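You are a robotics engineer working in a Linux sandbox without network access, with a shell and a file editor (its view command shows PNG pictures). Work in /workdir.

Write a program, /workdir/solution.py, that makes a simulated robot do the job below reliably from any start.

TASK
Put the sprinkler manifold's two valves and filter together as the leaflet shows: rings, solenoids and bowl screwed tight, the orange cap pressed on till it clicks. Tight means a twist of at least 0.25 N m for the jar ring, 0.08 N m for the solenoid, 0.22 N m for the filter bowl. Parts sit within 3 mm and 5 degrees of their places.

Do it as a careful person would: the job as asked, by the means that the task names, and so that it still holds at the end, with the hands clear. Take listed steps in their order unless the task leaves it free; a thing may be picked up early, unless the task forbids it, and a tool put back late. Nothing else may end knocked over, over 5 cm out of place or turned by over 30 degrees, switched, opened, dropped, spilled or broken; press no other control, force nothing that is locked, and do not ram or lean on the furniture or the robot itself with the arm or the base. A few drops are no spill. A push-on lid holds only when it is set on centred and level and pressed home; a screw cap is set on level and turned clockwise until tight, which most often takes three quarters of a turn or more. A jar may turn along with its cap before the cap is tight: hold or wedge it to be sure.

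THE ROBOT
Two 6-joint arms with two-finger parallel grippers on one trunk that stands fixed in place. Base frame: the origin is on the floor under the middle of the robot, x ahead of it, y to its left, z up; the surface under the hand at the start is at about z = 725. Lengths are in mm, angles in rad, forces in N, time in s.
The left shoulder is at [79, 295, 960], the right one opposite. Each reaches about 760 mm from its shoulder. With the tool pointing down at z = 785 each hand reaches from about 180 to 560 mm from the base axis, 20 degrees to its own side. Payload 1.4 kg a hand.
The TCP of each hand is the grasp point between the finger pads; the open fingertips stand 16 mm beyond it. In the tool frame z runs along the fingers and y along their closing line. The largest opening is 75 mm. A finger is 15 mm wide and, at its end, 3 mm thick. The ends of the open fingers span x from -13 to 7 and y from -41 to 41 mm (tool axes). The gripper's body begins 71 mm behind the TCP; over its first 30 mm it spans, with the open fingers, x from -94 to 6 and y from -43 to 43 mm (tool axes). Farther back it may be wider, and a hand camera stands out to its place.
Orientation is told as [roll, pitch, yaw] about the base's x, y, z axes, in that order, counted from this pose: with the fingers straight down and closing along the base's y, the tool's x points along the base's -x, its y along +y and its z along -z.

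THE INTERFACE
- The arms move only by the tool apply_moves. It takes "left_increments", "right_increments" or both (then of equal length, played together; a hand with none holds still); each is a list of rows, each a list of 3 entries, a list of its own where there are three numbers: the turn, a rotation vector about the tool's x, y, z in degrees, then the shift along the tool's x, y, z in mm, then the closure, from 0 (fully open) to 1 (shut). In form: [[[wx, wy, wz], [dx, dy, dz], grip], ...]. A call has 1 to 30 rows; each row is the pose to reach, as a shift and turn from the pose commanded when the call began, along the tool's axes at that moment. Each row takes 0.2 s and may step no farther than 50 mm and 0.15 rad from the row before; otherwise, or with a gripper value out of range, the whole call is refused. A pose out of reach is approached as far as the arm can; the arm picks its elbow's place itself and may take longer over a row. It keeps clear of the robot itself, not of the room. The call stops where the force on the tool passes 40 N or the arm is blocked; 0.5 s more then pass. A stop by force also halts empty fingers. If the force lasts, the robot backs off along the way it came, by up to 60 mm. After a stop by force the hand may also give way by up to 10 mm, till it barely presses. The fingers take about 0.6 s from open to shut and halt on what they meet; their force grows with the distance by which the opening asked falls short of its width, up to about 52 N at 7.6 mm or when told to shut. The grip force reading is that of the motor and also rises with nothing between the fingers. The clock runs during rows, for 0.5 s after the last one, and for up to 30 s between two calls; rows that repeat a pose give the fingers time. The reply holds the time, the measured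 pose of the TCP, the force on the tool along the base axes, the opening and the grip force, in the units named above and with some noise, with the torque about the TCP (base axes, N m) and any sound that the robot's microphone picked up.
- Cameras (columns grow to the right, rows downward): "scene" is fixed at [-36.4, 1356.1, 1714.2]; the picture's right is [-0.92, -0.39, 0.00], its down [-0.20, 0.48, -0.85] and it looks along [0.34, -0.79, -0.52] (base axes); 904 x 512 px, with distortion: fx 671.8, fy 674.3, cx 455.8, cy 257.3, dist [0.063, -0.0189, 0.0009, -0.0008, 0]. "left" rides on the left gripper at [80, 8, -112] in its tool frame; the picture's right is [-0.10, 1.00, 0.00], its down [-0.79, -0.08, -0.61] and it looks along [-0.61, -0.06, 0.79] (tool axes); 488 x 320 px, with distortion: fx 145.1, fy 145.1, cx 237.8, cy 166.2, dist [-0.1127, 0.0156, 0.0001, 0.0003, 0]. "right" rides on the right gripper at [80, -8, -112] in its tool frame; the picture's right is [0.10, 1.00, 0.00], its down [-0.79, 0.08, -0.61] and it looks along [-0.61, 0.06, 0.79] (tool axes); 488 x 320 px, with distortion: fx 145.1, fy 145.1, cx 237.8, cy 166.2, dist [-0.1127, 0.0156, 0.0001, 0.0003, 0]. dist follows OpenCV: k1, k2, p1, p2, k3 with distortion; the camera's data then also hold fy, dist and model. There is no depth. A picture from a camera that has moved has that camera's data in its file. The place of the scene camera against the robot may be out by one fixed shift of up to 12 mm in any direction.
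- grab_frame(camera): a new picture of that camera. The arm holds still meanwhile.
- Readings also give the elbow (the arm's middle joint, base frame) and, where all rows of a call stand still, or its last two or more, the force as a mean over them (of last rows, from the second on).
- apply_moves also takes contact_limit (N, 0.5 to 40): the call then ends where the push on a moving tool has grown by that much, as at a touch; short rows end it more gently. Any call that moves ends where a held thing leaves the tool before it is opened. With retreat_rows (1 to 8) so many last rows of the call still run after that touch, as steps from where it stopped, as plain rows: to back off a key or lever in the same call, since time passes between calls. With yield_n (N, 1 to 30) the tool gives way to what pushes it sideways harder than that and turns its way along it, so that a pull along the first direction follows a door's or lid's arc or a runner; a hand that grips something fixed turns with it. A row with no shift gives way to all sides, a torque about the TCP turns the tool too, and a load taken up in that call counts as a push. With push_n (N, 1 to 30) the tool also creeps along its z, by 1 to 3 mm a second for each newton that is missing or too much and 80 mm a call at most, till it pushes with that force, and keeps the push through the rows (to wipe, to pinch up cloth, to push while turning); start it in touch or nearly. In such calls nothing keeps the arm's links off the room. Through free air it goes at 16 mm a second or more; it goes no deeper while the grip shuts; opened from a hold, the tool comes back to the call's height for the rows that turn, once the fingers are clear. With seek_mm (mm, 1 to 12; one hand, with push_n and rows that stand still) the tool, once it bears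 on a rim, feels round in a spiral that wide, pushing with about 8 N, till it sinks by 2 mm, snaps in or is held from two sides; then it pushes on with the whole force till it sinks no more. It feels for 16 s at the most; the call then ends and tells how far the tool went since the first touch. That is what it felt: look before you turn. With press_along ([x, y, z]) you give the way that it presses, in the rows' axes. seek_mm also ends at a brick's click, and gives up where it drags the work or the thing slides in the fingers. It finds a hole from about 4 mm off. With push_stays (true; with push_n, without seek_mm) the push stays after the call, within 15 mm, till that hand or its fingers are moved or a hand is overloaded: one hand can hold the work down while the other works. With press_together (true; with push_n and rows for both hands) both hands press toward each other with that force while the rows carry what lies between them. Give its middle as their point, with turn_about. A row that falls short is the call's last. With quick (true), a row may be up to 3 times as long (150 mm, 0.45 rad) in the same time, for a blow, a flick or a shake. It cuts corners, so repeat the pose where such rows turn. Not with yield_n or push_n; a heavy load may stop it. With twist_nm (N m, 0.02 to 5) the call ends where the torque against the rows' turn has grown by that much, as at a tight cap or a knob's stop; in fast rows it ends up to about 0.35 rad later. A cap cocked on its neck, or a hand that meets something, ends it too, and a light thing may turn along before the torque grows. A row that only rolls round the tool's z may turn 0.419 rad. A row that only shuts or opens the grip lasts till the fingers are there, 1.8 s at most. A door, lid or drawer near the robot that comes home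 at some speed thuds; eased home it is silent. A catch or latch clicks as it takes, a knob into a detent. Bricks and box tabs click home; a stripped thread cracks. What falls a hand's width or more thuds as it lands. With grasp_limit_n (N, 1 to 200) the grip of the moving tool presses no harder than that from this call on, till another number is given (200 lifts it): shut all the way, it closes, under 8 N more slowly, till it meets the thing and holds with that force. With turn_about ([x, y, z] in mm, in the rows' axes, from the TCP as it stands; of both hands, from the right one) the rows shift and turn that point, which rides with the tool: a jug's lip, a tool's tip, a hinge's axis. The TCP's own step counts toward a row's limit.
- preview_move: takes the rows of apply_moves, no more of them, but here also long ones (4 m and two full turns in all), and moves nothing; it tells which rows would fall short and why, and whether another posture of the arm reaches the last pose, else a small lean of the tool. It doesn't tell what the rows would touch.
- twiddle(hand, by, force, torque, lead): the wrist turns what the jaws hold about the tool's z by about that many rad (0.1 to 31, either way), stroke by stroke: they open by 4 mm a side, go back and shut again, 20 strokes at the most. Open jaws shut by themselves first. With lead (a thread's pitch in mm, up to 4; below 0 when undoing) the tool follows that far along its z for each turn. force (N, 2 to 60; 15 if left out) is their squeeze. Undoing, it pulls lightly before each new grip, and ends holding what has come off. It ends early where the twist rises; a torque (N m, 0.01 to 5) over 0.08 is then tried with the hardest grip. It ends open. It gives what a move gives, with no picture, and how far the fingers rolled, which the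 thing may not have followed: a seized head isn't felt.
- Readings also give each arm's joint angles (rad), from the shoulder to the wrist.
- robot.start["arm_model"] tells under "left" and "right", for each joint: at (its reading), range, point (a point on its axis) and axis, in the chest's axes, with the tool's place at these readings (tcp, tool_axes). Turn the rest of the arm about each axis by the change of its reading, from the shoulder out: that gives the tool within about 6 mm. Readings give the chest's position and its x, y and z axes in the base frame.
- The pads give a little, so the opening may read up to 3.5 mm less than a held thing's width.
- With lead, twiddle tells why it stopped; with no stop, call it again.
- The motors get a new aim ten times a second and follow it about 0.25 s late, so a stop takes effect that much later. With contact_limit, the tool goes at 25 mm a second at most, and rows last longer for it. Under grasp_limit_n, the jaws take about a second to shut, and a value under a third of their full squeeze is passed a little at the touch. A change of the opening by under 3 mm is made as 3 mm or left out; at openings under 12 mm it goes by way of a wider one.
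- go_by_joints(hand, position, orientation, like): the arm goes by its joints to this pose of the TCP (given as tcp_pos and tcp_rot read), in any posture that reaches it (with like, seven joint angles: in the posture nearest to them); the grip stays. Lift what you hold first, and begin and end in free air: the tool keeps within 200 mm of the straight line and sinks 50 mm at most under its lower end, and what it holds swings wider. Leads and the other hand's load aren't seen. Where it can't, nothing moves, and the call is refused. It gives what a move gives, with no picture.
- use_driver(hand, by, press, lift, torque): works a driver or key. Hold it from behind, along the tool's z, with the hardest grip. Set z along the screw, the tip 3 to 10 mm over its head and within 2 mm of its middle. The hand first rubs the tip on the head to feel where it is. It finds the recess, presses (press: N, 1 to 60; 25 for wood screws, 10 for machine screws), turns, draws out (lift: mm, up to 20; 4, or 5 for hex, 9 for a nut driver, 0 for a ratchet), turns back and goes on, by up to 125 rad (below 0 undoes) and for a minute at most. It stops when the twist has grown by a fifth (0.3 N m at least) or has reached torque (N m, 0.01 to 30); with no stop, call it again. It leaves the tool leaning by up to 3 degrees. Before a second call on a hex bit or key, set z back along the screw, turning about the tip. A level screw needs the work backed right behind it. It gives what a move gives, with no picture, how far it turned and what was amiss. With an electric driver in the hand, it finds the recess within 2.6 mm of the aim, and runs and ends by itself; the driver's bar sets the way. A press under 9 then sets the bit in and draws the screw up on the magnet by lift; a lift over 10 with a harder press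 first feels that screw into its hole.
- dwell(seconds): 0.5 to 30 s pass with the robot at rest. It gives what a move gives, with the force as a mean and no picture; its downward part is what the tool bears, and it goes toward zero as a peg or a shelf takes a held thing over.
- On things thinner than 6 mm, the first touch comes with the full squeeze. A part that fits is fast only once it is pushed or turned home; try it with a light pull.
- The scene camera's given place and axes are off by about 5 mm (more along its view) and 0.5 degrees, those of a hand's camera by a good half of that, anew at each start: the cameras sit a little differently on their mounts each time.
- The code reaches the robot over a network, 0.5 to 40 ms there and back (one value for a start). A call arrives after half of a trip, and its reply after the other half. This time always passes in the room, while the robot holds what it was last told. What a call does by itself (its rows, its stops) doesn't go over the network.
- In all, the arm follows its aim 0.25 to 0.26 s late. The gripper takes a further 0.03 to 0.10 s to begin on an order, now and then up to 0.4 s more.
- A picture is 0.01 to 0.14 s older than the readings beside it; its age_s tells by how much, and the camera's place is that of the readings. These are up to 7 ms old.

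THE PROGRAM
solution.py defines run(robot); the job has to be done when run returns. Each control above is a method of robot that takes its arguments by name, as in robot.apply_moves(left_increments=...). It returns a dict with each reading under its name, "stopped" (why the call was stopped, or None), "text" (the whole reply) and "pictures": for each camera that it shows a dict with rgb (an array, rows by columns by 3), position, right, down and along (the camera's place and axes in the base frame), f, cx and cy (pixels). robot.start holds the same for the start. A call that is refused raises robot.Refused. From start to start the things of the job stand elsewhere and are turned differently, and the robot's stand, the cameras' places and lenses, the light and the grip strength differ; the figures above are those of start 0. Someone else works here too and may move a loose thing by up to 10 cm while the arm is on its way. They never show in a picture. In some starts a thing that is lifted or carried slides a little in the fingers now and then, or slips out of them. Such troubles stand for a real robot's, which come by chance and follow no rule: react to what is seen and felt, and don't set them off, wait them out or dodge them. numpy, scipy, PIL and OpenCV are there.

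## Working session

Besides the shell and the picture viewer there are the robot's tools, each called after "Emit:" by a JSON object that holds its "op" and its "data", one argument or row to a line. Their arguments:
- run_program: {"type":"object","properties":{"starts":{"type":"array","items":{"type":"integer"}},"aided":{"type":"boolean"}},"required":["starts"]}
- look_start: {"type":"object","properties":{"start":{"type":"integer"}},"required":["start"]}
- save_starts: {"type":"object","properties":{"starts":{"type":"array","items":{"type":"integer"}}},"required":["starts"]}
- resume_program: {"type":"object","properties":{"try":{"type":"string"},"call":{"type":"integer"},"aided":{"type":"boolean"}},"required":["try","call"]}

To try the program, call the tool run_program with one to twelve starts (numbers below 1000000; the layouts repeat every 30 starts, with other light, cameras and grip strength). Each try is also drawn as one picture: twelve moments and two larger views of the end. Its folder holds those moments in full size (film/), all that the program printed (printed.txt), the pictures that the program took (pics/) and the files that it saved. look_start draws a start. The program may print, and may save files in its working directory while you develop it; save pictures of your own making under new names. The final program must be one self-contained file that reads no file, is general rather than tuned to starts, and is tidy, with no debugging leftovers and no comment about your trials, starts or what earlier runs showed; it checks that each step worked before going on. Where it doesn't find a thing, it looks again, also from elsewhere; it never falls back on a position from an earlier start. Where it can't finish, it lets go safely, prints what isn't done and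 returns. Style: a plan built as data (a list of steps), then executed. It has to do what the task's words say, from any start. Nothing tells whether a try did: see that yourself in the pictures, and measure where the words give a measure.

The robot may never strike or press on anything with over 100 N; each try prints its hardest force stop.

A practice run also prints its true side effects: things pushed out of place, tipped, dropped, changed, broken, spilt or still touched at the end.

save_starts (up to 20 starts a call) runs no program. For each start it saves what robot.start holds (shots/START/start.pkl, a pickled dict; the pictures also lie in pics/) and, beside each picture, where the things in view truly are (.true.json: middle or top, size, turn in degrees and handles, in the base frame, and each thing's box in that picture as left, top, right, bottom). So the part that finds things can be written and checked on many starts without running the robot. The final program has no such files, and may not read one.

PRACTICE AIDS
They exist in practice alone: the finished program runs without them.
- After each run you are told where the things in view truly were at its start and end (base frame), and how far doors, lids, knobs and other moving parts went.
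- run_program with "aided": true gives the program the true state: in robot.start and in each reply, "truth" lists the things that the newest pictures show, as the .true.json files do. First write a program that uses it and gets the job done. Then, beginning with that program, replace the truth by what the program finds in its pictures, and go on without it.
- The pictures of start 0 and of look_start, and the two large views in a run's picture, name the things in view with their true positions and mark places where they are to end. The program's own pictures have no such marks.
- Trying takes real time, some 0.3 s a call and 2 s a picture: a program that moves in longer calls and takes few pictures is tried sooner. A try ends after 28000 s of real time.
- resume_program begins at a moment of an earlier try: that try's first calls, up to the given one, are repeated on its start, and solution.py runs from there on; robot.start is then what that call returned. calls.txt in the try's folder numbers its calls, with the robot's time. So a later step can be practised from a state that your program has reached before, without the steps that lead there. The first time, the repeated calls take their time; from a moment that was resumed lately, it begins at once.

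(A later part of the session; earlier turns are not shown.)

```bash
cd /workdir; cat src/c_model.py src/h_plan.py
```

```text
# ---------------------------------------------------------------- the bench and the parts

WOOD, CLOTH, PLATE, CLEAT = (185, 150, 100), (105, 125, 102), (62, 66, 76), (160, 112, 68)
HOUSING, PIPE, LABEL, PEG = (42, 46, 42), (205, 203, 198), (175, 170, 160), (150, 112, 70)
RED, WHITE, GREY, GREEN = (165, 52, 42), (200, 200, 195), (105, 108, 112), (42, 100, 55)
BLACK, YELLOW, MESH, ORANGE = (36, 36, 36), (200, 165, 25), (120, 106, 76), (205, 95, 25)
BLUE, STEEL, HOLE, RUST = (40, 75, 145), (165, 165, 162), (14, 14, 14), (125, 52, 8)
SHADE, MIRROR = (50, 52, 55), (np.nan,) * 3

# The board's frame has its origin in the middle of its top; the manifold's frame is the same
# when it stands midway between its cleats.
BOARD_TOP, BOARD_HALF, BOARD_THICK = 737, (140, 325), 12
PORTS = {"middle valve": (40, 0), "right valve": (40, -86), "filter": (40, 86)}
PEGS = [(-92, 128, 4.7, 6.2), (-92, 80, 4.7, 6.2), (-92, -87.8, 4.1, 13.5),
        (-92, -149.8, 4.1, 13.5), (-8, -286.2, 9.1, 9)]
GASKET_STAND = (-8, -212, 8)


def board_bodies():
    (x, y), here = BOARD_HALF, frame()
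    bodies = [(Box((-x, x), (-y, y), (-BOARD_THICK, 0), WOOD, (40, 90, 1)), here),
              (Box((-23.8, -13), (-30, 30), (0, 5.8), CLEAT, (4, 14, 2)), here)]
    bodies += [(Box((15.3, 75.3), (123 * s, 133.8 * s), (0, 5.8), CLEAT, (14, 4, 2)), here)
               for s in (1, -1)]
    bodies += [(Lathe([(r, 0, PEG), (r, h), (0, h)], 12, 2), shift(x, y)) for x, y, r, h in PEGS]
    socket = Lathe([(8.3, 0, PEG), (8.3, 8.3), (4.1, 8.3, (50, 35, 20)), (4.1, 0), (0, 0)], 16, 2)
    stand = Lathe([(22.5, 0, PEG), (22.5, 8), (19.8, 8), (19.8, 12, CLEAT), (0, 12)], 24, 1)
    return bodies + [(socket, shift(-92, 22)), (socket, shift(-92, -26)),
                     (stand, shift(*GASKET_STAND[:2]))]


VALVE = Lathe([(24.8, 5, HOUSING), (24.8, 50), (21.4, 50), (21.4, 43), (15.4, 43, HOLE), (15.4, 30),
               (8.8, 30), (8.8, 34.8, (130, 130, 128)), (4.6, 34.8, HOLE), (0, 34.8)])
FILTER_HEAD = Lathe([(20.1, 5, HOUSING), (20.1, 33), (24.4, 33), (24.4, 37), (20.1, 37), (20.1, 50),
                     (13.1, 50, HOLE), (13.1, 20), (0, 20)])
MOUTHS = {name: (FILTER_HEAD if name == "filter" else VALVE, shift(*place)) for name, place in PORTS.items()}


def manifold_bodies():
    outlet = Lathe([(0, 0, HOUSING), (14, 0), (14, 11), (12.5, 11), (12.5, 75)], 24)
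    pipe = [(0, -109, PIPE), (16, -109)]
    for start in (-64.4, 21.6):
        pipe += [(16, start), (12.6, start), (12.6, start + 42.8), (16, start + 42.8)]
    pipe = Lathe(pipe + [(16, 107.7), (0, 107.7)], 20, 8)
    bodies = [(Box((-12, 102), (-122, 122), (0, 5), PLATE, (25, 50, 1)), frame()),
              (pipe, frame(turn(X, -90 * DEG), (86.3, 0, 21)))]
    for name, (x, y) in PORTS.items():
        bodies += [MOUTHS[name],
                   (outlet, frame(turn(Y, 90 * DEG), (-9.7, y, 21))),
                   (Box((-6.6, 2.2), (y - 35.2, y - 16.6), (5, 5.2), LABEL, (4, 6, 1)), frame())]
    return bodies


BOARD, MANIFOLD = board_bodies(), manifold_bodies()
TABLE = [(Box((-350, 330), (-600, 600), (-60, -BOARD_THICK), CLOTH), frame())]
# Room that is left to the leaflet behind the board and to the tray and the cloths beside it.
SURROUNDINGS = [(Box((0, 30), (-245, 260), (0, 320)), frame(turn(Y, 15 * DEG), (148, 0, -12))),
                (Box((-200, 200), (345, 650), (-12, 35)), frame()),
                (Box((-200, 300), (-650, -385), (-12, 20)), frame()),
                (Box((-136, 108), (-590, -372), (-12, 50)), frame())]


@dataclass(eq=False)
class Kind:
    """A kind of part. Its frame has the origin at its foot and z along its axis."""
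    name: str
    count: int
    shape: Lathe
    bands: tuple                # where it may be held: (radius, from z, to z)
    squeeze: float              # N
    reversible: bool = False    # both ends are alike
    soft: bool = False

    @property
    def length(self):
        return 2 * self.shape.middle[2]

    @property
    def radius(self):
        return self.shape.corners[:, 0].max()


DIAPHRAGM = Kind("diaphragm", 2, Lathe([
    (0, 0, WHITE), (9, 0), (9, 8, RED), (20.9, 8), (20.9, 11), (9.6, 11, WHITE), (9.6, 19.3),
    (4.55, 19.3), (4.55, 26), (0, 26)]), ((9.6, 11, 19.3),), 15)
SPRING = Kind("spring", 2, Lathe([
    (5.3, 0, STEEL), (6.8, 0), (6.8, 18), (5.3, 18), (5.3, 0)], 24), ((6.8, 0, 18),), 30, True)
BONNET = Kind("bonnet", 2, Lathe([
    (0, 20, SHADE), (13, 20), (13, 0, GREY), (20.9, 0), (20.9, 6), (16.3, 6), (16.3, 28.3),
    (12.4, 28.3), (12.4, 46), (8.2, 46, SHADE), (8.2, 37, HOLE), (0, 37)]),
    ((16.3, 6, 28.3), (12.4, 28.3, 46)), 30)
RING = Kind("jar ring", 2, Lathe([
    (25.3, 0, GREEN), (29.4, 0), (29.4, 17.5), (16.9, 17.5), (16.9, 15, (20, 45, 25)), (25.3, 15),
    (25.3, 0)]), ((29.4, 0, 17.5),), 28)
PLUNGER = Kind("plunger", 2, Lathe([
    (0, 0, STEEL), (3, 0), (4, 1, MIRROR), (4, 29, STEEL), (3, 30), (0, 30)], 16),
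    ((4, 1, 29),), 45, True)
SOLENOID = Kind("solenoid", 2, Lathe([
    (0, 6, HOLE), (4.4, 6), (4.4, 0, BLACK), (7.4, 0), (7.4, 8.5), (12.55, 8.5),
    (12.55, 20.4, YELLOW), (12.55, 37, BLACK), (12.55, 46), (0, 46)], 32), ((12.55, 8.5, 46),), 25)
GASKET = Kind("gasket", 1, Lathe([
    (20.5, 0, BLUE), (25.1, 0), (25.1, 3.8), (20.5, 3.8), (20.5, 0)]), (), 15, True, True)
SCREEN = Kind("filter screen", 1, Lathe([
    (9.9, 0, YELLOW), (12.65, 0), (12.65, 7), (12.3, 7, MESH), (12.3, 63, YELLOW), (12.65, 63),
    (12.65, 70), (9.9, 70, SHADE), (9.9, 0)], 32, 8), ((12.65, 0, 70),), 30, True)
BOWL = Kind("filter bowl", 1, Lathe([
    (0, 70, HOLE), (16, 70), (16, 15), (21, 15), (21, 0, BLACK), (24.1, 0), (24.1, 17.8), (18.9, 17.8),
    (18.9, 78), (15, 80), (7.5, 80), (7.5, 91), (0, 91)], 40, 8), ((18.9, 17.8, 78),), 40)
CAP = Kind("orange cap", 1, Lathe([
    (0, 12, RUST), (7.8, 12), (7.8, 0, ORANGE), (11.8, 0), (11.8, 15), (0, 15)], 32),
    ((11.8, 0, 15),), 35)
KINDS = [RING, DIAPHRAGM, CAP, GASKET, BONNET, BOWL, SOLENOID, SCREEN, SPRING, PLUNGER]     # the plainest first


@dataclass(eq=False)
class Part:
    kind: Kind
    pose: np.ndarray
    port: str = None            # where it is fitted
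    seated: bool = False        # it was felt to go into its place
    tight: bool = False
    views: list = field(default_factory=list)   # pictures of it where it lies now

    @property
    def body(self):
        return self.kind.shape, self.pose

    @property
    def middle(self):
        return carry(self.pose, self.kind.shape.middle)

    @property
    def axis(self):
        return self.pose[:3, 2]
# ---------------------------------------------------------------- planning grips and regrips

ROLLS = np.arange(36) * 10 * DEG
CORNERS = np.array([(6.5, 0, 16), (-6, 0, 16), (-94, 43, -69), (-94, -43, -69), (6, 45, -48), (6, -45, -48),
                    (105, 22, -105), (105, -22, -105), (-80, 0, -115)])


def open_width(radius):
    return min(2 * radius + 13, FULL_OPENING)


def band_grips(kind):
    """Grips across a part's round bands: the tool's pose on the part, half the width held and a cost."""
    for (radius, low, high), tilt, beyond in product(kind.bands, np.arange(-180, 180, 5) * DEG, (3.5, 7, 11, 16)):
        # The fingertips reach that far beyond the part's axis.
        tool, forward = tool_pose(np.zeros(3), 0., tilt), 1 if tilt >= 0 else -1
        tips = carry(tool, CORNERS[:2])
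        heights = np.arange(low - 10, high + 10, max((high - low) / 25, .5)) - tips[:, 2].mean()
        tools = shift(forward * (beyond - (forward * tips[:, 0]).max()), 0, heights) @ tool
        line = np.arange(low + .125, high, .25)
        x, _, z = np.moveaxis(carry(inverse(tools), np.outer(line, Z)), -1, 0)
        inset = np.minimum.reduce([16 - z, 6.5 - x, x + 9, (x - np.interp(z, *FINGER.T[:2])) * .7, z + 15])
        touch = np.clip(inset / 4, 0, 1)
        length = touch.sum(1) / 4 + 1e-6
        balls = hand_balls(2 * radius)
        points = carry(tools, balls[:, :3])
        margin = (kind.shape.distance(points, radius + .5) - balls[:, 3]).min(1)
        good = np.flatnonzero((margin > 1.2) & (kind.shape.distance(points) - balls[:, 3] > -.2).all(1)
                              & (length > min(2.4, .15 * (high - low))))
        cost = (8 / np.clip(length, 1.5, 18) + abs(touch @ line / (4 * length) - kind.length / 2) / 60
                + 4 / np.clip(inset.max(1), 1.5, 7) + 3 / np.clip(margin, 1.2, 5))
        if len(good):
            for i in sorted({good[cost[good].argmin()], *good[np.linspace(0, len(good) - 1, 5).round().astype(int)]}):
                yield tools[i], radius, cost[i]


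def tips_at(place, tilt):
    """The tool's pose with the lowest stretch of the fingertips just above a place."""
    tool = tool_pose(np.zeros(3), 0., tilt)
    low, high = sorted(carry(tool, CORNERS[:2]), key=lambda corner: corner[2])
    return moved(tool, place - low - (high - low) * [1, 1, 0] * np.interp(abs(tilt), (0, 30 * DEG), (.5, .12)))


def wall_grips(kind):
    """A soft ring stays round when it is held by its wall."""
    half = np.ptp(kind.shape.corners[:, 0]) / 2
    for tilt, side in product(np.arange(-20, 61, 5) * DEG, (1, -1)):
        yield tips_at((0, side * (kind.radius - half), .7), tilt), half, 2 * abs(tilt)


def pinches(kind):
    """Grips across a soft ring, with the fingers reaching well below it."""
    for tilt in np.arange(-30, 41, 5) * DEG:
        yield tips_at((0, 0, -6.8), tilt), kind.radius, 3 * abs(tilt - 20 * DEG)


class Grips:
    """The ways to hold a kind of part, but for the roll about its axis."""

    def __init__(self, grips):
        self.tools, self.radii, self.costs = (np.array(a) for a in zip(*grips))
        self.costs -= self.costs.min()
        # A slant about these axes lowers the edge near the hand or, held by the wall, the edge across from it.
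        aside, ahead = np.sign(self.tools[:, 1:2, 3].round(3)), np.sign(self.tools[:, :1, 2])
        self.slant_axes = np.where(aside, aside * X, -ahead * Y)

    @staticmethod
    @cache
    def of(kind):
        return Grips(wall_grips(kind) if kind.soft else band_grips(kind))


def way_out(tools):
    """The direction in which open fingers leave a part: up and back, square to the closing line."""
    closing = tools[..., :3, 1]
    return unit(Z - closing * closing[..., 2:] - .5 * tools[..., :3, 2])


def reach_cost(angles):
    spare = slack(angles)
    return np.where(spare > .06, .06 / np.maximum(spare, .06) + .1 * norm(angles[..., 4:]) ** 2, np.inf)


class Stance:
    """A pose of a part, with the cost of each grip and roll for each arm. The costs are first
    guessed from reach alone; those that matter are then checked against the obstacles."""

    def __init__(self, bench, grips, pose, obstacles, wanted=None, toll=0., sweep=0, slants=(0,)):
        self.bench, self.grips, self.pose, self.obstacles, self.toll = bench, grips, pose, obstacles, toll
        self.rolled = pose @ frame(turn(Z, ROLLS))
        self.costs = np.full((2, len(self.grips.costs), len(ROLLS)), np.inf, np.float32)
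        self.checked = np.zeros(self.costs.shape[:2], bool)
        self.sweep, self.slants = sweep, slants
        for a, arm in enumerate(bench.arms):
            chosen = np.flatnonzero(np.ones(len(self.grips.costs)) if wanted is None else wanted[a])
            upward = np.einsum("rj,gjk->grk", self.rolled[:, 2], self.grips.tools[chosen])
            lowest = (upward[..., :3] @ CORNERS.T).min(-1) + upward[..., 3]
            g, r = np.nonzero((lowest > BOARD_TOP - BOARD_THICK + .5) & (upward[..., 2] < -.15))
            tools = np.array([self.tools(chosen[g], r, slant) for slant in slants])
            angles = arm.angles_for(tools)
            needed, *wished = reach_cost(angles)
            self.costs[a, chosen[g], r] = (needed + np.minimum(sum(wished), 1.5) + 3 * tools[0, :, 2, 1] ** 2
                                           + arm.dislike(angles[0]))
        self.least = self.with_sweep(self.costs).min(-1)

    def tools(self, g, r, slant=0):
        grips = self.grips.tools[g]
        if slant and grips.size:
            grips = frame(Rotation.from_rotvec(slant * self.grips.slant_axes[g]).as_matrix()) @ grips
        return self.rolled[r] @ grips

    def with_sweep(self, costs):
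        """A part that is to be screwed must also be free to turn clockwise for some way."""
        return np.max([np.roll(costs, k, -1) for k in range(self.sweep + 1)], 0)

    def check(self, a, g):
        arm, rolls = self.bench.arms[a], np.flatnonzero(np.isfinite(self.costs[a, g]))
        tools, radius = np.array([self.tools(g, rolls, slant) for slant in self.slants]), self.grips.radii[g]
        back = moved(tools[0], 25 * way_out(tools[0]))
        balls = np.vstack([hand_balls(open_width(radius)), finger_balls(2 * radius)])
        tips = balls[:, 2] > 5
        room = gaps(self.obstacles, carry(tools, balls[:, :3]), balls[:, 3], 10).min(0)
        at_tips = room[:, tips].min(1)
        elsewhere = np.minimum(room[:, ~tips].min(1),
                               gaps(self.obstacles, carry(back, balls[:, :3]), balls[:, 3], 10).min(1))
        penalty = 1 / np.clip(at_tips, .1, 4) + 5 / np.maximum(elsewhere, .1) - .75
        free = (at_tips > .6) & (elsewhere > 2) & (slack(arm.angles_for(back)) > .03)
        self.costs[a, g, rolls] += np.where(free, penalty, np.inf)
        self.least[a, g], self.checked[a, g] = self.with_sweep(self.costs[a, g]).min(), True

    def tool(self, a, g):
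        return self.tools(g, self.with_sweep(self.costs[a, g]).argmin())

    def best(self, sweep):
        """The cheapest grip that is free to sweep so far: its cost and a leg that goes nowhere."""
        self.sweep = sweep
        self.least = self.with_sweep(self.costs).min(-1)
        while np.isfinite(self.least).any():
            costs = self.least + self.grips.costs
            a, g = np.unravel_index(costs.argmin(), costs.shape)
            if self.checked[a, g]:
                tool = self.tool(a, g)
                return costs[a, g], Leg(self.bench.arms[a], self.grips.radii[g], tool, tool, self.pose, True)
            self.check(a, g)
        return np.inf, None


@dataclass
class Leg:
    """One carry of a part, with the tool's poses for taking it and for setting it down."""
    arm: Arm
    radius: float
    take: np.ndarray
    put: np.ndarray
    target: np.ndarray
    last: bool


def turned_over(kind, pose):
    return pose @ frame(turn(X, np.pi), Z * kind.length)


def resting_poses(kind):
    """The ways in which a part lies still on a level floor at the origin, standing first."""
    r, z = kind.shape.corners.T
    hull = cv2.convexHull(np.c_[r, z].astype(np.float32))[:, 0].astype(float)
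    poses = [frame()]
    for a, b in zip(hull, np.roll(hull, -1, 0)):
        side, centre = unit(b - a), np.array([0, kind.length / 2]) - a
        if min(a[0], b[0]) > 0 and side[1] > .3 and 2 < centre @ side < norm(b - a) - 2:
            pose = frame(turn(Y, np.arctan2(side[1], side[0])))
            poses.append(lowered(kind, moved(pose, -carry(pose, kind.shape.middle))))
    return poses


def lowered(kind, pose, floor=0.):
    """The pose, moved up or down till the part touches a level floor."""
    r, z = kind.shape.corners.T
    lowest = pose[2, 3] + (z * pose[2, 2] - r * norm(pose[2, :2])).min()
    return moved(pose, Z * (floor - lowest))


def free_spots(bench, part, count=9):
    """Level places on the table and the board, well apart, with room around them."""
    size = part.kind.shape.radius + 4
    x, y = grid(np.arange(-290, -50, 15.), np.arange(-300, 301, 15.))
    floors = np.where(x < -BOARD_HALF[0], -BOARD_THICK, 0)
    spots = carry(bench.board, np.c_[x, y, floors])
    things = bench.fixture(part)[1:] + bench.scenery(part)[1:]
    room = gaps(things, spots + 8 * Z, size, 50)
    spots = spots[(room > 8) & (abs(x + BOARD_HALF[0]) > size) & (spots[:, 0] > 280)]
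    if not len(spots):
        return []
    worth = gaps(things, spots + 8 * Z, size, 50) - abs(spots[:, 1]) / 15
    chosen = []
    while len(chosen) < count and np.isfinite(worth).any():
        chosen.append(spots[worth.argmax()])
        worth[norm(spots - chosen[-1]) < 55] = -np.inf
    return chosen


def cheapest(layers):
    """The cheapest way through one stance of each layer: its cost and its legs (from, to, arm, grip)."""
    while True:
        grip_costs = layers[0][0].grips.costs
        totals, trail = np.zeros(len(layers[0])), []
        for before, after in zip(layers, layers[1:]):
            leaving = np.array([s.least for s in before]) + totals[:, None, None]
            arriving = np.array([s.least + s.toll for s in after]) + leaving.min(0) + grip_costs
            totals = arriving.min((1, 2))
            trail.append((before, after, leaving.argmin(0), arriving))
        k, legs = totals.argmin(), []
        if not np.isfinite(totals[k]):
            return np.inf, None
        for before, after, source, arriving in reversed(trail):
            a, g = np.unravel_index(arriving[k].argmin(), arriving[k].shape)
            legs.insert(0, (before[source[a, g]], after[k], a, g))
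            k = source[a, g]
        unchecked = [(s, a, g) for *ends, a, g in legs for s in ends if not s.checked[a, g]]
        if not unchecked:
            return totals.min(), legs
        for stance, a, g in unchecked:
            if not stance.checked[a, g]:
                stance.check(a, g)


def first_leg(bench, part, legs):
    note("plan", part.kind.name, [(bench.arms[a].hand, round(np.arctan2(s.grips.tools[g][0, 2], -s.grips.tools[g][2, 2]) / DEG), np.round(carry(s.grips.tools[g], 16 * Z)[2], 1).item(), np.round(t.pose[:3, 2:].T.ravel(), 1).tolist()) for s, t, a, g in legs])  #dbg
    start, stop, a, g = legs[0]
    part.pose = start.pose
    return Leg(bench.arms[a], start.grips.radii[g], start.tool(a, g), stop.tool(a, g), stop.pose, len(legs) == 1)


def plan_leg(bench, part, goal, **demands):
    """The first leg of the best way to bring a part to its goal, by up to two places on the
    bench; None if there is no way."""
    kind, grips, obstacles = part.kind, Grips.of(part.kind), bench.obstacles(part)
    starts = [Stance(bench, grips, pose, obstacles)
              for pose in [part.pose] + [turned_over(kind, part.pose)] * kind.reversible]
    end = Stance(bench, grips, goal, obstacles, **demands)
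    cost, legs = cheapest([starts, [end]])
    if cost > 6:
        wanted = np.isfinite(np.min([s.least for s in starts + [end]], 0))
        stops = []
        for spot in free_spots(bench, part):
            standing, *lying = resting_poses(kind)
            stops.append(Stance(bench, grips, moved(standing, spot), obstacles, wanted, 2))
            if abs(part.axis[2] - 1) > .3:
                leans = (0, -9 * DEG, 9 * DEG) if kind.length < 2 * kind.radius else (0,)
                for pose, lean, heading in product(lying, leans, np.arange(8) * 45 * DEG):
                    pose = lowered(kind, frame(turn(Z, heading) @ turn(Y, lean)) @ pose)
                    stops.append(Stance(bench, grips, moved(pose, spot), obstacles, wanted, 2.5 + 6 * abs(lean)))
        for count in (1, 2):
            if stops and cost > 7 * count - 1:
                cost, legs = min((cost, legs), cheapest([starts] + [stops] * count + [[end]]), key=lambda c: c[0])
    return legs and first_leg(bench, part, legs)
```

```bash
cd /workdir; cat src/g_finding.py src/i_skills.py
```

```text
# ---------------------------------------------------------------- finding parts

TONES = np.array([[1 / 3, .707, .408], [1 / 3, 0, -.816], [1 / 3, -.707, .408]], np.float32)
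TINT = np.float32([-.1, .16, -.02])         # what the wood's glow does to the tones of a flank
SEARCHED = ((-340, 235), (-385, 370))       # in the board's frame


def tones(colours):
    """Brightness and two axes of hue; light and shade change only the first."""
    return np.log(np.maximum(colours, 0).astype(np.float32) + 12) @ TONES


def bell(offsets, sigma):
    return np.exp((offsets / np.float32(sigma)) ** 2 @ np.float32([-.5] * 3))


def blurred(image, width):
    return cv2.GaussianBlur(image, None, width)


class Evidence:
    """What a picture shows beyond the bare bench."""

    def __init__(self, view, bench, sought):
        self.view, self.seen = view, tones(view.image)
        self.rays = view.rays(view.pixels(2))
        depth, colours, owners = (self.image(a) for a in cast(
            placed(bench.board, TABLE) + bench.fixture(*sought), view.eye, self.rays))
        self.depth, self.weight = np.minimum(depth, 1e4), np.isfinite(colours[..., 0]).astype(np.float32)
        seen, bare = cv2.resize(self.seen, None, None, .5, .5, cv2.INTER_AREA), tones(np.nan_to_num(colours))
        # The table's and the board's own tones follow the picture, with its blotches and soft shadows.
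        close = (depth < 500) & (self.weight > 0)
        for owner in (0, 1):
            area = (owners == owner)[..., None].astype(np.float32)
            if (close & (owners == owner)).any():
                bare += area * np.median((seen - bare)[close & (owners == owner)], 0)
            for width, sigma in ((10, (.35, .04, .035)), (5, (.2, .035, .03)), (2.5, (.1, .03, .025))):
                alike = area * bell(seen - bare, sigma)[..., None]
                bare += area * blurred(alike * (seen - bare), width) / (blurred(alike, width)[..., None] + .03)
        bare, built = blurred(self.enlarged(bare), .7), cv2.dilate(np.float32(owners > 1), np.ones((3, 3)))
        steep = np.hypot(*np.gradient(bare, axis=(0, 1))) * 1.2
        sigma = steep + np.float32([.07, .03, .025]) + self.enlarged(built)[..., None] * np.float32([.25, .04, .03])
        offsets = self.seen - bare
        self.bare = (bell(offsets, sigma) + .02 * bell(offsets + np.float32(.2 * X), sigma * np.float32([3, 1.5, 1.5]))) / sigma.prod(-1)
        even = np.exp(-(cv2.dilate(norm(steep), np.ones((5, 5))) / .05) ** 2)
        self.mirrored = .3 * even * bell(offsets + np.float32(.3 * X), (.17, .07, .05))
        self.weight *= 1 - .5 * built
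        self.cover(view.hands + bench.scenery(*sought)[1:] + placed(bench.board, SURROUNDINGS))

    def image(self, values):
        return values.reshape(*self.view.size // 2, *values.shape[1:]).swapaxes(0, 1).astype(np.float32)

    def enlarged(self, image):
        return cv2.resize(image.astype(np.float32), tuple(self.view.size))

    def cover(self, bodies):
        """Known things hide what is behind them, and their own pixels tell nothing more."""
        depth = cv2.erode(self.image(cast(bodies, self.view.eye, self.rays)[0]), np.ones((3, 3)))
        self.weight[depth < self.depth + 10] = 0
        self.depth = np.minimum(self.depth, depth)

    def maps(self, colours):
        """How much each pixel speaks for each colour, from -1 to 1; the last map is for their absence."""
        maps = []
        for colour in colours:
            mirror = np.isnan(colour[0])
            tone = tones(np.array(STEEL if mirror else colour) * .85)
            vivid = norm(tone[1:])
            hue = turn(X, np.arctan2(tone[2], tone[1])).astype(np.float32)
            offsets, sigma = self.seen - tone * np.float32([1, .88, .88]), (.3, .05 + .22 * vivid, .04 + .05 * vivid)
            odds = (500 * bell(offsets @ hue, sigma) + 250 * bell((offsets - TINT) @ hue, sigma) + 3) / (self.bare + 8)
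            maps.append(np.log(odds + mirror * (12 + 2000 * self.mirrored) / (self.bare + 8) ** .6))
        best = np.maximum(np.max(maps, 0), 0)
        maps = np.tanh(np.float32(maps + [-best]) / 3) - np.float32([.12 * np.minimum(best - m, best) for m in maps] + [0 * best])
        return maps * self.enlarged(self.weight)


class Sprites:
    """Evenly spread points of a shape's visible surface, for each angle between its axis and the
    line of sight. Every third point lies just outside the outline."""
    STEP = 10 * DEG

    def __init__(self, shape):
        self.colours = np.array(list({str(colour): colour for colour in shape.colours}.values()))
        size, rows = shape.radius + 7, []
        plane = (np.arange(6000)[:, None] * [.754878, .56984] % 1 * 2 - 1) * size
        for camera in turn(Y, np.arange(19) * self.STEP):
            eye, rays = 250 * camera[:, 2], unit(np.insert(plane, 2, -250, 1) @ camera.T)
            depth, colours, _ = shape.cast(eye + shape.middle, rays)
            hit = np.isfinite(depth)
            halo = abs(KDTree(plane[hit]).query(plane)[0] - 5) < 2
            some = np.c_[np.flatnonzero(hit)[:128].reshape(-1, 2), np.flatnonzero(halo)[:64]].ravel()
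            paints = norm(np.nan_to_num(colours[some, None]) - np.nan_to_num(self.colours)).argmin(1)
            rows.append((eye + rays[some] * np.where(hit, depth, 250)[some, None],
                         np.where(hit[some], paints, len(self.colours)), hit.mean() * 4 * size ** 2))
        self.points, paints, self.areas = (np.array(column) for column in zip(*rows))
        # A polished flank mirrors the floor when it stands and the lamps when it lies.
        self.paints = np.array([np.where(np.isnan(np.r_[self.colours[:, 0], 0])[paints], 0, paints), paints])

    @staticmethod
    @cache
    def of(kind):
        return Sprites(kind.shape)


@dataclass
class Find:
    pose: np.ndarray
    area: float             # of it that the pictures show
    quality: float          # the mean evidence of the colours there
    share: float            # of the outline that meets an edge
    ease: float             # how readily a part would stay in that pose

    @property
    def worth(self):
        return self.area * (self.quality + .12) * self.share ** 2 * self.ease

    @property
    def likely(self):
        return self.quality > .07 and self.share > .14


class Finder:
    """Looks for one kind of part in some pictures."""

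    def __init__(self, bench, kind, pictures, sought=()):
        self.bench, self.kind, self.sprites, self.others = bench, kind, Sprites.of(kind), bench.all_but(*sought)
        self.levels = [lowered(kind, turned_over(kind, frame()))] + resting_poses(kind)
        self.maps = [(picture, picture.maps(self.sprites.colours)) for picture in pictures]

    def middle(self, pose):
        return carry(pose, self.kind.shape.middle)

    def nearest(self, point):
        """The pictures that show a point best, with their maps."""
        def distance(picture):
            pixel, far = picture.view.project(point), norm(point - picture.view.eye)
            free = picture.view.shows(pixel) and picture.view.sample(pixel / 2, picture.depth) > far - 30
            return far + 1e3 * (not free)
        return sorted(self.maps, key=lambda pair: distance(pair[0]))[:5]

    def weigh(self, maps, poses, count):
        """The evidence for each pose, and the area that it comes from."""
        middles, axes = poses[:, :3] @ np.r_[self.kind.shape.middle, 1], poses[:, :3, 2]
        upright, total, area = (abs(axes[:, 2]) > .8).astype(int), 0, 0
        for picture, stack in maps:
            view = picture.view
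            sight = unit(view.eye - middles)
            k = np.round(angle_between(sight, axes) / Sprites.STEP).astype(int)
            aside = unit(np.cross(axes, sight))
            points = middles[:, None] + self.sprites.points[k, :count] @ np.stack([np.cross(aside, axes), aside, axes], 1)
            pixels = view.project(points)
            halved = pixels / 2 - .25
            shown = view.shows(pixels) & (view.sample(halved, picture.depth) > norm(points - view.eye) - 6)
            pixels[..., 1] += self.sprites.paints[upright, k, :count] * stack.shape[1]
            size = 1.5 * self.sprites.areas[k] * (200 / norm(view.eye - middles)) ** 2
            total = total + size * (shown * view.sample(pixels, stack.reshape(-1, stack.shape[2]))).mean(1)
            area = area + size / 1.5 * (shown * view.sample(halved, picture.weight)).mean(1)
        return total, area

    def spots(self, count):
        """The places on the floor above which the pictures agree most on the part's colours."""
        cell = np.clip(self.kind.radius / 2, 2.5, 6)
        xs, ys = (np.arange(*span, cell) for span in SEARCHED)
        floor = self.bench.on_floor(carry(self.bench.board, np.stack(grid(xs, ys, [0]), 1)))
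        top = self.bench.on_top(floor)
        floor = np.where(top[:, 2:] > floor[:, 2:] + 15, top, floor)
        points = floor + np.linspace(3, max(self.kind.length - 1, 11), 4)[:, None, None] * Z
        total, weight = np.zeros(points.shape[:2]), np.full(points.shape[:2], .3)
        for picture, stack in self.maps:
            view = picture.view
            far = norm(points - view.eye)
            near = far < 480
            pixels = view.project(points[near])
            counts = view.shows(pixels) * (view.sample(pixels / 2, picture.depth) > far[near] - 6) * (200 / far[near]) ** 2
            total[near] += counts * view.sample(pixels, stack[:-1].max(0))
            weight[near] += counts
        worth = (np.maximum(total / weight, 0) ** 2).sum(0).reshape(len(xs), -1)
        worth = (blurred(worth, .6 * self.kind.radius / cell) - .7 * blurred(worth, 2 * self.kind.radius / cell)).ravel()
        for _ in range(count):
            spot = floor[worth.argmax()]
            worth[norm((floor - spot)[:, :2]) < .8 * self.kind.shape.radius] = -np.inf
            yield spot

    def refine(self, maps, pose, doubt):
        middle = self.middle(pose)
        x, _ = search(lambda xs: self.weigh(maps, twist(xs, middle) @ pose, 75)[0], np.zeros(6), doubt, 6, 96,
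                      self.bench.random)
        return twist(x, middle) @ pose

    def ease(self, pose):
        """1 on the level floor, less if it leans on something or on nothing, 0 inside something."""
        points = carry(pose, part_balls(self.kind)[:, :3])
        floors = self.bench.on_floor(points)[:, 2]
        tilt, height = angle_between(pose[:3, 2], Z), pose[2, 3] - floors[0]
        if np.ptp(floors) < 1 and any(abs(angle_between(rest[:3, 2], Z) - tilt) < 2 * DEG and abs(rest[2, 3] - height) < 1
                                      for rest in self.levels):
            return 1
        room = gaps(self.others, points, 1)
        leans = np.ptp(floors) > 1 or (room[points[:, 2] > floors + 4.5] < 2.5).any()
        return 0 if room.min() < -4 else .85 if leans else .55

    def judge(self, pose, doubt=None):
        """Lay a pose on the pictures' edges and weigh it. A pose that comes with its doubt is an expected one."""
        maps, ease = self.nearest(self.middle(pose)), self.ease(pose) if doubt is None else 1.1
        if doubt is None:
            doubt = spread((1e-4, 1e-4, 3 * DEG), (1.5, 1.5, .2)) if ease == 1 else spread(3 * DEG, 1.5)
        motion, _, share = fit_bodies([picture.view for picture, _ in maps], [(self.kind.shape, pose)], self.others,
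                                      self.middle(pose), doubt, (3, 2) if len(maps) > 2 else (5, 3))
        pose = motion @ pose
        (score,), (area,) = self.weigh(maps, pose[None], 192)
        if self.kind.reversible and pose[2, 2] < 0:
            pose = turned_over(self.kind, pose)
        return Find(pose, area, score / (area + .2 * self.sprites.areas.mean()), share, ease)

    def judge_best(self, maps, poses):
        scores, areas = self.weigh(maps, np.array(poses), 192)
        scores *= [self.ease(pose) > 0 for pose in poses]
        return [self.judge(pose) for pose, score, area in zip(poses, scores, areas)
                if score > max(.7 * scores.max(), .06 * area)]

    def rests(self, spot):
        """The ways to rest near a spot, with their scores."""
        kind, steps = self.kind, np.linspace(-.8, .8, 9) * self.kind.shape.radius
        rests = self.levels[:2] + [frame(turn(Z, heading)) @ pose for pose in self.levels[2:] for heading in ROLLS[::3]]
        places = self.bench.on_floor(spot + np.stack(grid(steps, steps, [0]), 1))
        raised = self.bench.on_top(places)
        places = np.vstack([places, raised[raised[:, 2] > places[:, 2] + 1]])
        poses = moved(np.array(rests)[:, None], places).reshape(-1, 4, 4)
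        return poses, self.weigh(self.nearest(spot + kind.shape.middle), poses, 30)[0]

    def best_of(self, poses, scores):
        """The finds that can be made of some rough poses, lying level or leaning on something."""
        kind, maps, guesses = self.kind, self.nearest(self.middle(poses[scores.argmax()])), []
        slide = spread(0, (1 - Z) * kind.shape.radius / 6)
        for _ in range(4):
            pose = poses[scores.argmax()]
            cosines = poses[:, :3, 2] @ pose[:3, 2]
            scores = np.where((abs(cosines) if kind.reversible else cosines) > .77, -np.inf, scores)
            pose = self.refine(maps, pose, spread((0, 0, 12 * DEG), 0) + slide)
            guesses += [pose, self.refine(maps, pose, spread(12 * DEG, (2.5, 2.5, 4)) + slide)]
        return self.judge_best(maps, guesses)

    def around(self, pose):
        """The finds at and near a pose."""
        maps = self.nearest(self.middle(pose))
        strays = [self.refine(maps, pose, spread(turns * DEG, shifts)) for turns, shifts in ((5, 2), (12, 4), (25, 6))]
        return [self.judge(pose)] + self.judge_best(maps, strays) + self.best_of(*self.rests(self.middle(pose)))

    def anywhere(self, count):
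        """The finds at the likeliest places."""
        places, finds = [], []
        for poses, scores in sorted(map(self.rests, self.spots(24)), key=lambda pair: -pair[1].max()):
            place = self.middle(poses[scores.argmax()])
            if len(places) < count and scores.max() > 0 and all(norm(place - p) > 1.5 * self.kind.radius for p in places):
                places.append(place)
                finds += self.best_of(poses, scores)
        return finds


def take_stock(bench, views, kinds, refuted=()):
    """List the parts that are missing and that the pictures show, but not at places where they were sought in vain."""
    pictures = [Evidence(view, bench, ()) for view in views]
    for kind in kinds:
        finds = Finder(bench, kind, pictures).anywhere(bench.missing(kind) + 3) if bench.missing(kind) else []
        for find in sorted(finds, key=lambda find: -find.worth):
            part = Part(kind, find.pose)
            taken = [p.middle for p in (*bench.parts, *refuted) if p.kind is kind]
            if find.likely and bench.missing(kind) and all(norm(part.middle - p) > 1.5 * kind.radius for p in taken):
                bench.parts.append(part)
                found(bench, part, find, views, "stock")  #dbg
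                for picture in pictures:
                    picture.cover([part.body])


def search_bench(bench, refuted=()):
    """Survey the bench and list all loose parts anew."""
    views = bench.survey()
    bench.parts, bench.surveyed = [part for part in bench.parts if part.port], True
    take_stock(bench, views, KINDS, refuted)
# ---------------------------------------------------------------- taking and setting down

def refit(bench, part, views, doubt, centre=None, reaches=(5, 3)):
    """Fit a part's pose to pictures; tell the share of its outline that was found."""
    centre = part.middle if centre is None else centre
    motion, _, share = fit_bodies(views, [part.body], bench.all_but(part), centre, doubt, reaches)
    note("refit", part.kind.name, len(views), untwist(motion, part.middle) * ([57] * 3 + [1] * 3), share)  #dbg
    part.pose = motion @ part.pose
    return share


def tool_for(target, hold, near):
    """The tool's pose that brings a held part to the target, rolled to be most like another."""
    m = target[:3, :3].T @ near[:3, :3] @ hold[:3, :3]
    return target @ frame(turn(Z, np.arctan2(m[1, 0] - m[0, 1], m[0, 0] + m[1, 1]))) @ inverse(hold)


def home_in(arm, tool, point, away, across, height=1., bias=np.zeros(6), tries=4):
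    """Come to a pose from one side, again and again, till what the joints' friction leaves of
    the way is made up for. The miss is judged at a point; the correction is returned."""
    for attempt in range(tries):
        aim = twist(bias, point) @ tool
        if attempt:
            arrived = arm.through([moved(aim, k * away + s * tool[:3, 1])
                                   for k, s in ((.7, 0), (1, 2), (1, 0), (.65, 0), (.3, 0), (0, 0), (0, 0))])
        else:
            arrived = arm.straight(aim, 7)
        if not arrived:
            raise Trouble("the hand was stopped")
        miss = untwist(tool @ inverse(arm.pose), point)
        note("miss", miss * ([57] * 3 + [1] * 3))  #dbg
        if norm(miss[3:]) > 11:
            raise Trouble("the hand is held back")
        if norm(miss[3:5]) < across and abs(miss[5]) < height or attempt == tries - 1:
            return bias + np.r_[np.zeros(5), miss[5]] / 2
        bias = np.clip(bias + np.clip(miss, -3, 3) * (.8 if attempt < 1 else .55), -8, 8)


def clear_of(bench, arm, tool, openings, wanted, way=None):
    """The nearest pose on the fingers' straight way out of a pose at which they have room."""
    backs = moved(tool, np.arange(25, 106, 10)[:, None] * (way_out(tool) if way is None else way))
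    angles, obstacles = arm.angles_for(backs), bench.obstacles()
    room = np.min([bench.room(arm, angles, obstacles, opening) for opening in openings], 0)
    return backs[np.where(slack(angles) > .02, np.minimum(room, wanted), -np.inf).argmax()]


def come_near(bench, arm, tool, opening):
    bench.park(bench.other(arm))
    arm.set_opening(opening)
    bench.travel(arm, clear_of(bench, arm, tool, [opening], 11))


def withdraw(bench, arm):
    arm.straight(clear_of(bench, arm, arm.aim, (0, 25, 50, FULL_OPENING), 7), 8)


def held_at(kind, tool, pose, grip):
    """A part's pose in the tool's frame once the fingers have brought it into their middle."""
    hold = inverse(tool) @ pose @ shift(*kind.shape.middle)
    axis = unit(hold[:3, 2] * [1, 0, 1])
    place = hold[:3, 3] * [1, 0, 1] + inverse(grip)[:3, 3] * Y
    return frame(np.stack([np.cross(Y, axis), Y, axis], 1), place) @ shift(*-kind.shape.middle)


def reach_for(bench, part, leg):
    """Bring the open fingers round a part, if it is still there; the grip is returned."""
    grip = inverse(part.pose) @ leg.take
    come_near(bench, leg.arm, leg.take, open_width(leg.radius))
    view = bench.look(leg.arm)
    here, *others = Finder(bench, part.kind, [Evidence(view, bench, (part,))], (part,)).around(part.pose)
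    found(bench, part, here, [view], "reach", others)  #dbg
    best = max([here] + [o for o in others if o.likely and o.worth > 3 * here.worth], key=lambda find: find.worth)
    offset, cosine = Part(part.kind, best.pose).middle - part.middle, best.pose[:3, 2] @ part.axis
    if best.quality < -.1 * part.seated or norm(offset) > 12 or (abs(cosine) if part.kind.reversible else cosine) < .9:
        raise Trouble(f"the {part.kind.name} has moved")
    line = unit(part.middle - view.eye)
    offset -= line * (offset @ line)
    if norm(offset) > 2.5:
        # Where the pictures disagree, the one from this hand tells best where the fingers must go.
        part.pose = moved(part.pose, offset)
        refit(bench, part, [view], spread(.3 * DEG, (1, 1, 1 + norm(offset) / 2), along(line)[:3, :3]))
    else:
        refit(bench, part, part.views + [view], spread(.3 * DEG, (1, 1, .3)))
    tool, part.views = part.pose @ grip, []
    home_in(leg.arm, tool, tool[:3, 3], 6 * way_out(tool), 1.3, .9, tries=3)
    return grip


def take(bench, part, leg):
    arm, kind = leg.arm, part.kind
    grip = reach_for(bench, part, leg)
    arm.squeeze(kind.squeeze)
    note("shut", arm["opening"], 2 * leg.radius, arm["gripper_force"])  #dbg
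    if not max(2 * leg.radius - 5, 1) < arm["opening"] < 2 * leg.radius + 2:
        raise Trouble(f"the fingers missed the {kind.name}")
    arm.part, arm.width, arm.hold = part, arm["opening"], held_at(kind, arm.pose, part.pose, grip)
    arm.holds, part.seated = [arm.hold], False
    if not arm.straight(moved(arm.aim, 22 * Z), 6):
        raise Trouble(f"the {kind.name} does not come away")


def unseat(bench, part):
    """On its stand a soft ring's wall cannot be got at. It is pinched across and worked up and
    sideways, twisting to and fro, so that it comes to lie askew."""
    part.pose = frame(EYE, part.middle - part.kind.shape.middle)
    _, leg = Stance(bench, Grips(pinches(part.kind)), part.pose, bench.obstacles(part)).best(3)
    if leg is None:
        raise Trouble(f"no way to take the {part.kind.name}")
    arm, share = leg.arm, np.arange(1, 71) / 70
    reach_for(bench, part, leg)
    arm.squeeze(7, 2 * leg.radius - 8)
    aside = arm.aim[:3, 1] * bench.random.choice((-1, 1))
    turns = np.outer(np.arccos(np.cos(14 * np.pi * share)) / np.pi, -20 * DEG * Z)
    tools = twist(np.c_[turns, np.outer(share, 14 * Z) + np.outer(share ** 2, 10 * aside)], part.middle) @ arm.aim
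    for stroke in np.split(tools, 7):
        arm.through(stroke)
    arm.set_opening(open_width(leg.radius))
    withdraw(bench, arm)


def check_hold(bench, arm, views, doubtful=False):
    """Measure the held part. It is taken to sit as it was gripped, unless the pictures are clearly
    better met if it has slid between the pads or, where in doubt, swung about the closing line."""
    part, tool, others = arm.part, arm.pose, bench.all_but(arm.part)
    slips = [(0, 0, 0, 4 * np.cos(a), 0, 4 * np.sin(a)) for a in np.arange(6) * 60 * DEG]
    slips += [(0, swing * DEG, 0, 0, 0, 0) for swing in (-12, 0, 12) if doubtful]
    guesses = [(hold, .5, .5, 0) for hold in arm.holds]
    guesses += [(hold, 3 if doubtful else 1.5, 2, 3 if doubtful else 6) for hold in twist(np.array(slips), 8 * Z) @ arm.holds[0]]
    fits = []
    for hold, swing, slide, margin in guesses:
        doubt = spread(np.array([.5, swing, .5]) * DEG, (slide, .6, slide), tool[:3, :3])
        motion = fit_bodies(views, [(part.kind.shape, tool @ hold)], others, carry(tool, 8 * Z), doubt, (4 + bool(margin), 3))[0]
        pose = motion @ tool @ hold
        fits.append((outline_met(views, (part.kind.shape, pose), others) - margin, margin, pose))
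    _, slid, part.pose = max(fits, key=lambda fit: fit[0])
    arm.hold = inverse(tool) @ part.pose
    arm.holds[1:] = [arm.hold] if slid else arm.holds[1:]
    note("hold", np.array([f[0] for f in fits]).round(), "SLID" if slid else "", untwist(arm.hold @ inverse(arm.holds[0]), 8 * Z)[[1, 3, 4, 5]] * [57, 1, 1, 1])  #dbg
    mark(bench, part, views)  #dbg


def watch(bench, arm, point):
    """Bring the other hand's camera to where it sees a point from the side."""
    watcher = bench.other(arm)
    own = unit((point - (arm.pose @ arm.mount)[:3, 3]) * [1, 1, 0])
    choices = []
    for cost, tool in islice(bench.viewpoints(watcher, point, 160, 35 * DEG, -30 * DEG * watcher.side), 30):
        sight = unit((point - (tool @ watcher.mount)[:3, 3]) * [1, 1, 0])
        choices.append((cost + 3 * (sight @ own) ** 2, tool))
    if not choices:
        return []
    bench.travel(watcher, min(choices, key=lambda choice: choice[0])[1])
    return [watcher]


def let_go(arm):
    """Take the strain off the arm and open the fingers."""
    part, arm.part = arm.part, None
    part.pose = arm.pose @ arm.hold
    arm.through([arm.pose])
    arm.set_opening(open_width(arm["opening"] / 2 + 1 + part.kind.soft))


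def set_down(bench, leg):
    arm, part = leg.arm, leg.arm.part
    bench.travel(arm, moved(tool_for(leg.target, arm.hold, leg.put), 20 * Z))
    check_hold(bench, arm, [bench.look(arm)])
    arm.straight(moved(tool_for(leg.target, arm.hold, leg.put), -3.5 * Z), 5)
    let_go(arm)
    part.pose = frame(leg.target[:3, :3], np.r_[part.pose[:2, 3], leg.target[2, 3]])
    withdraw(bench, arm)
```

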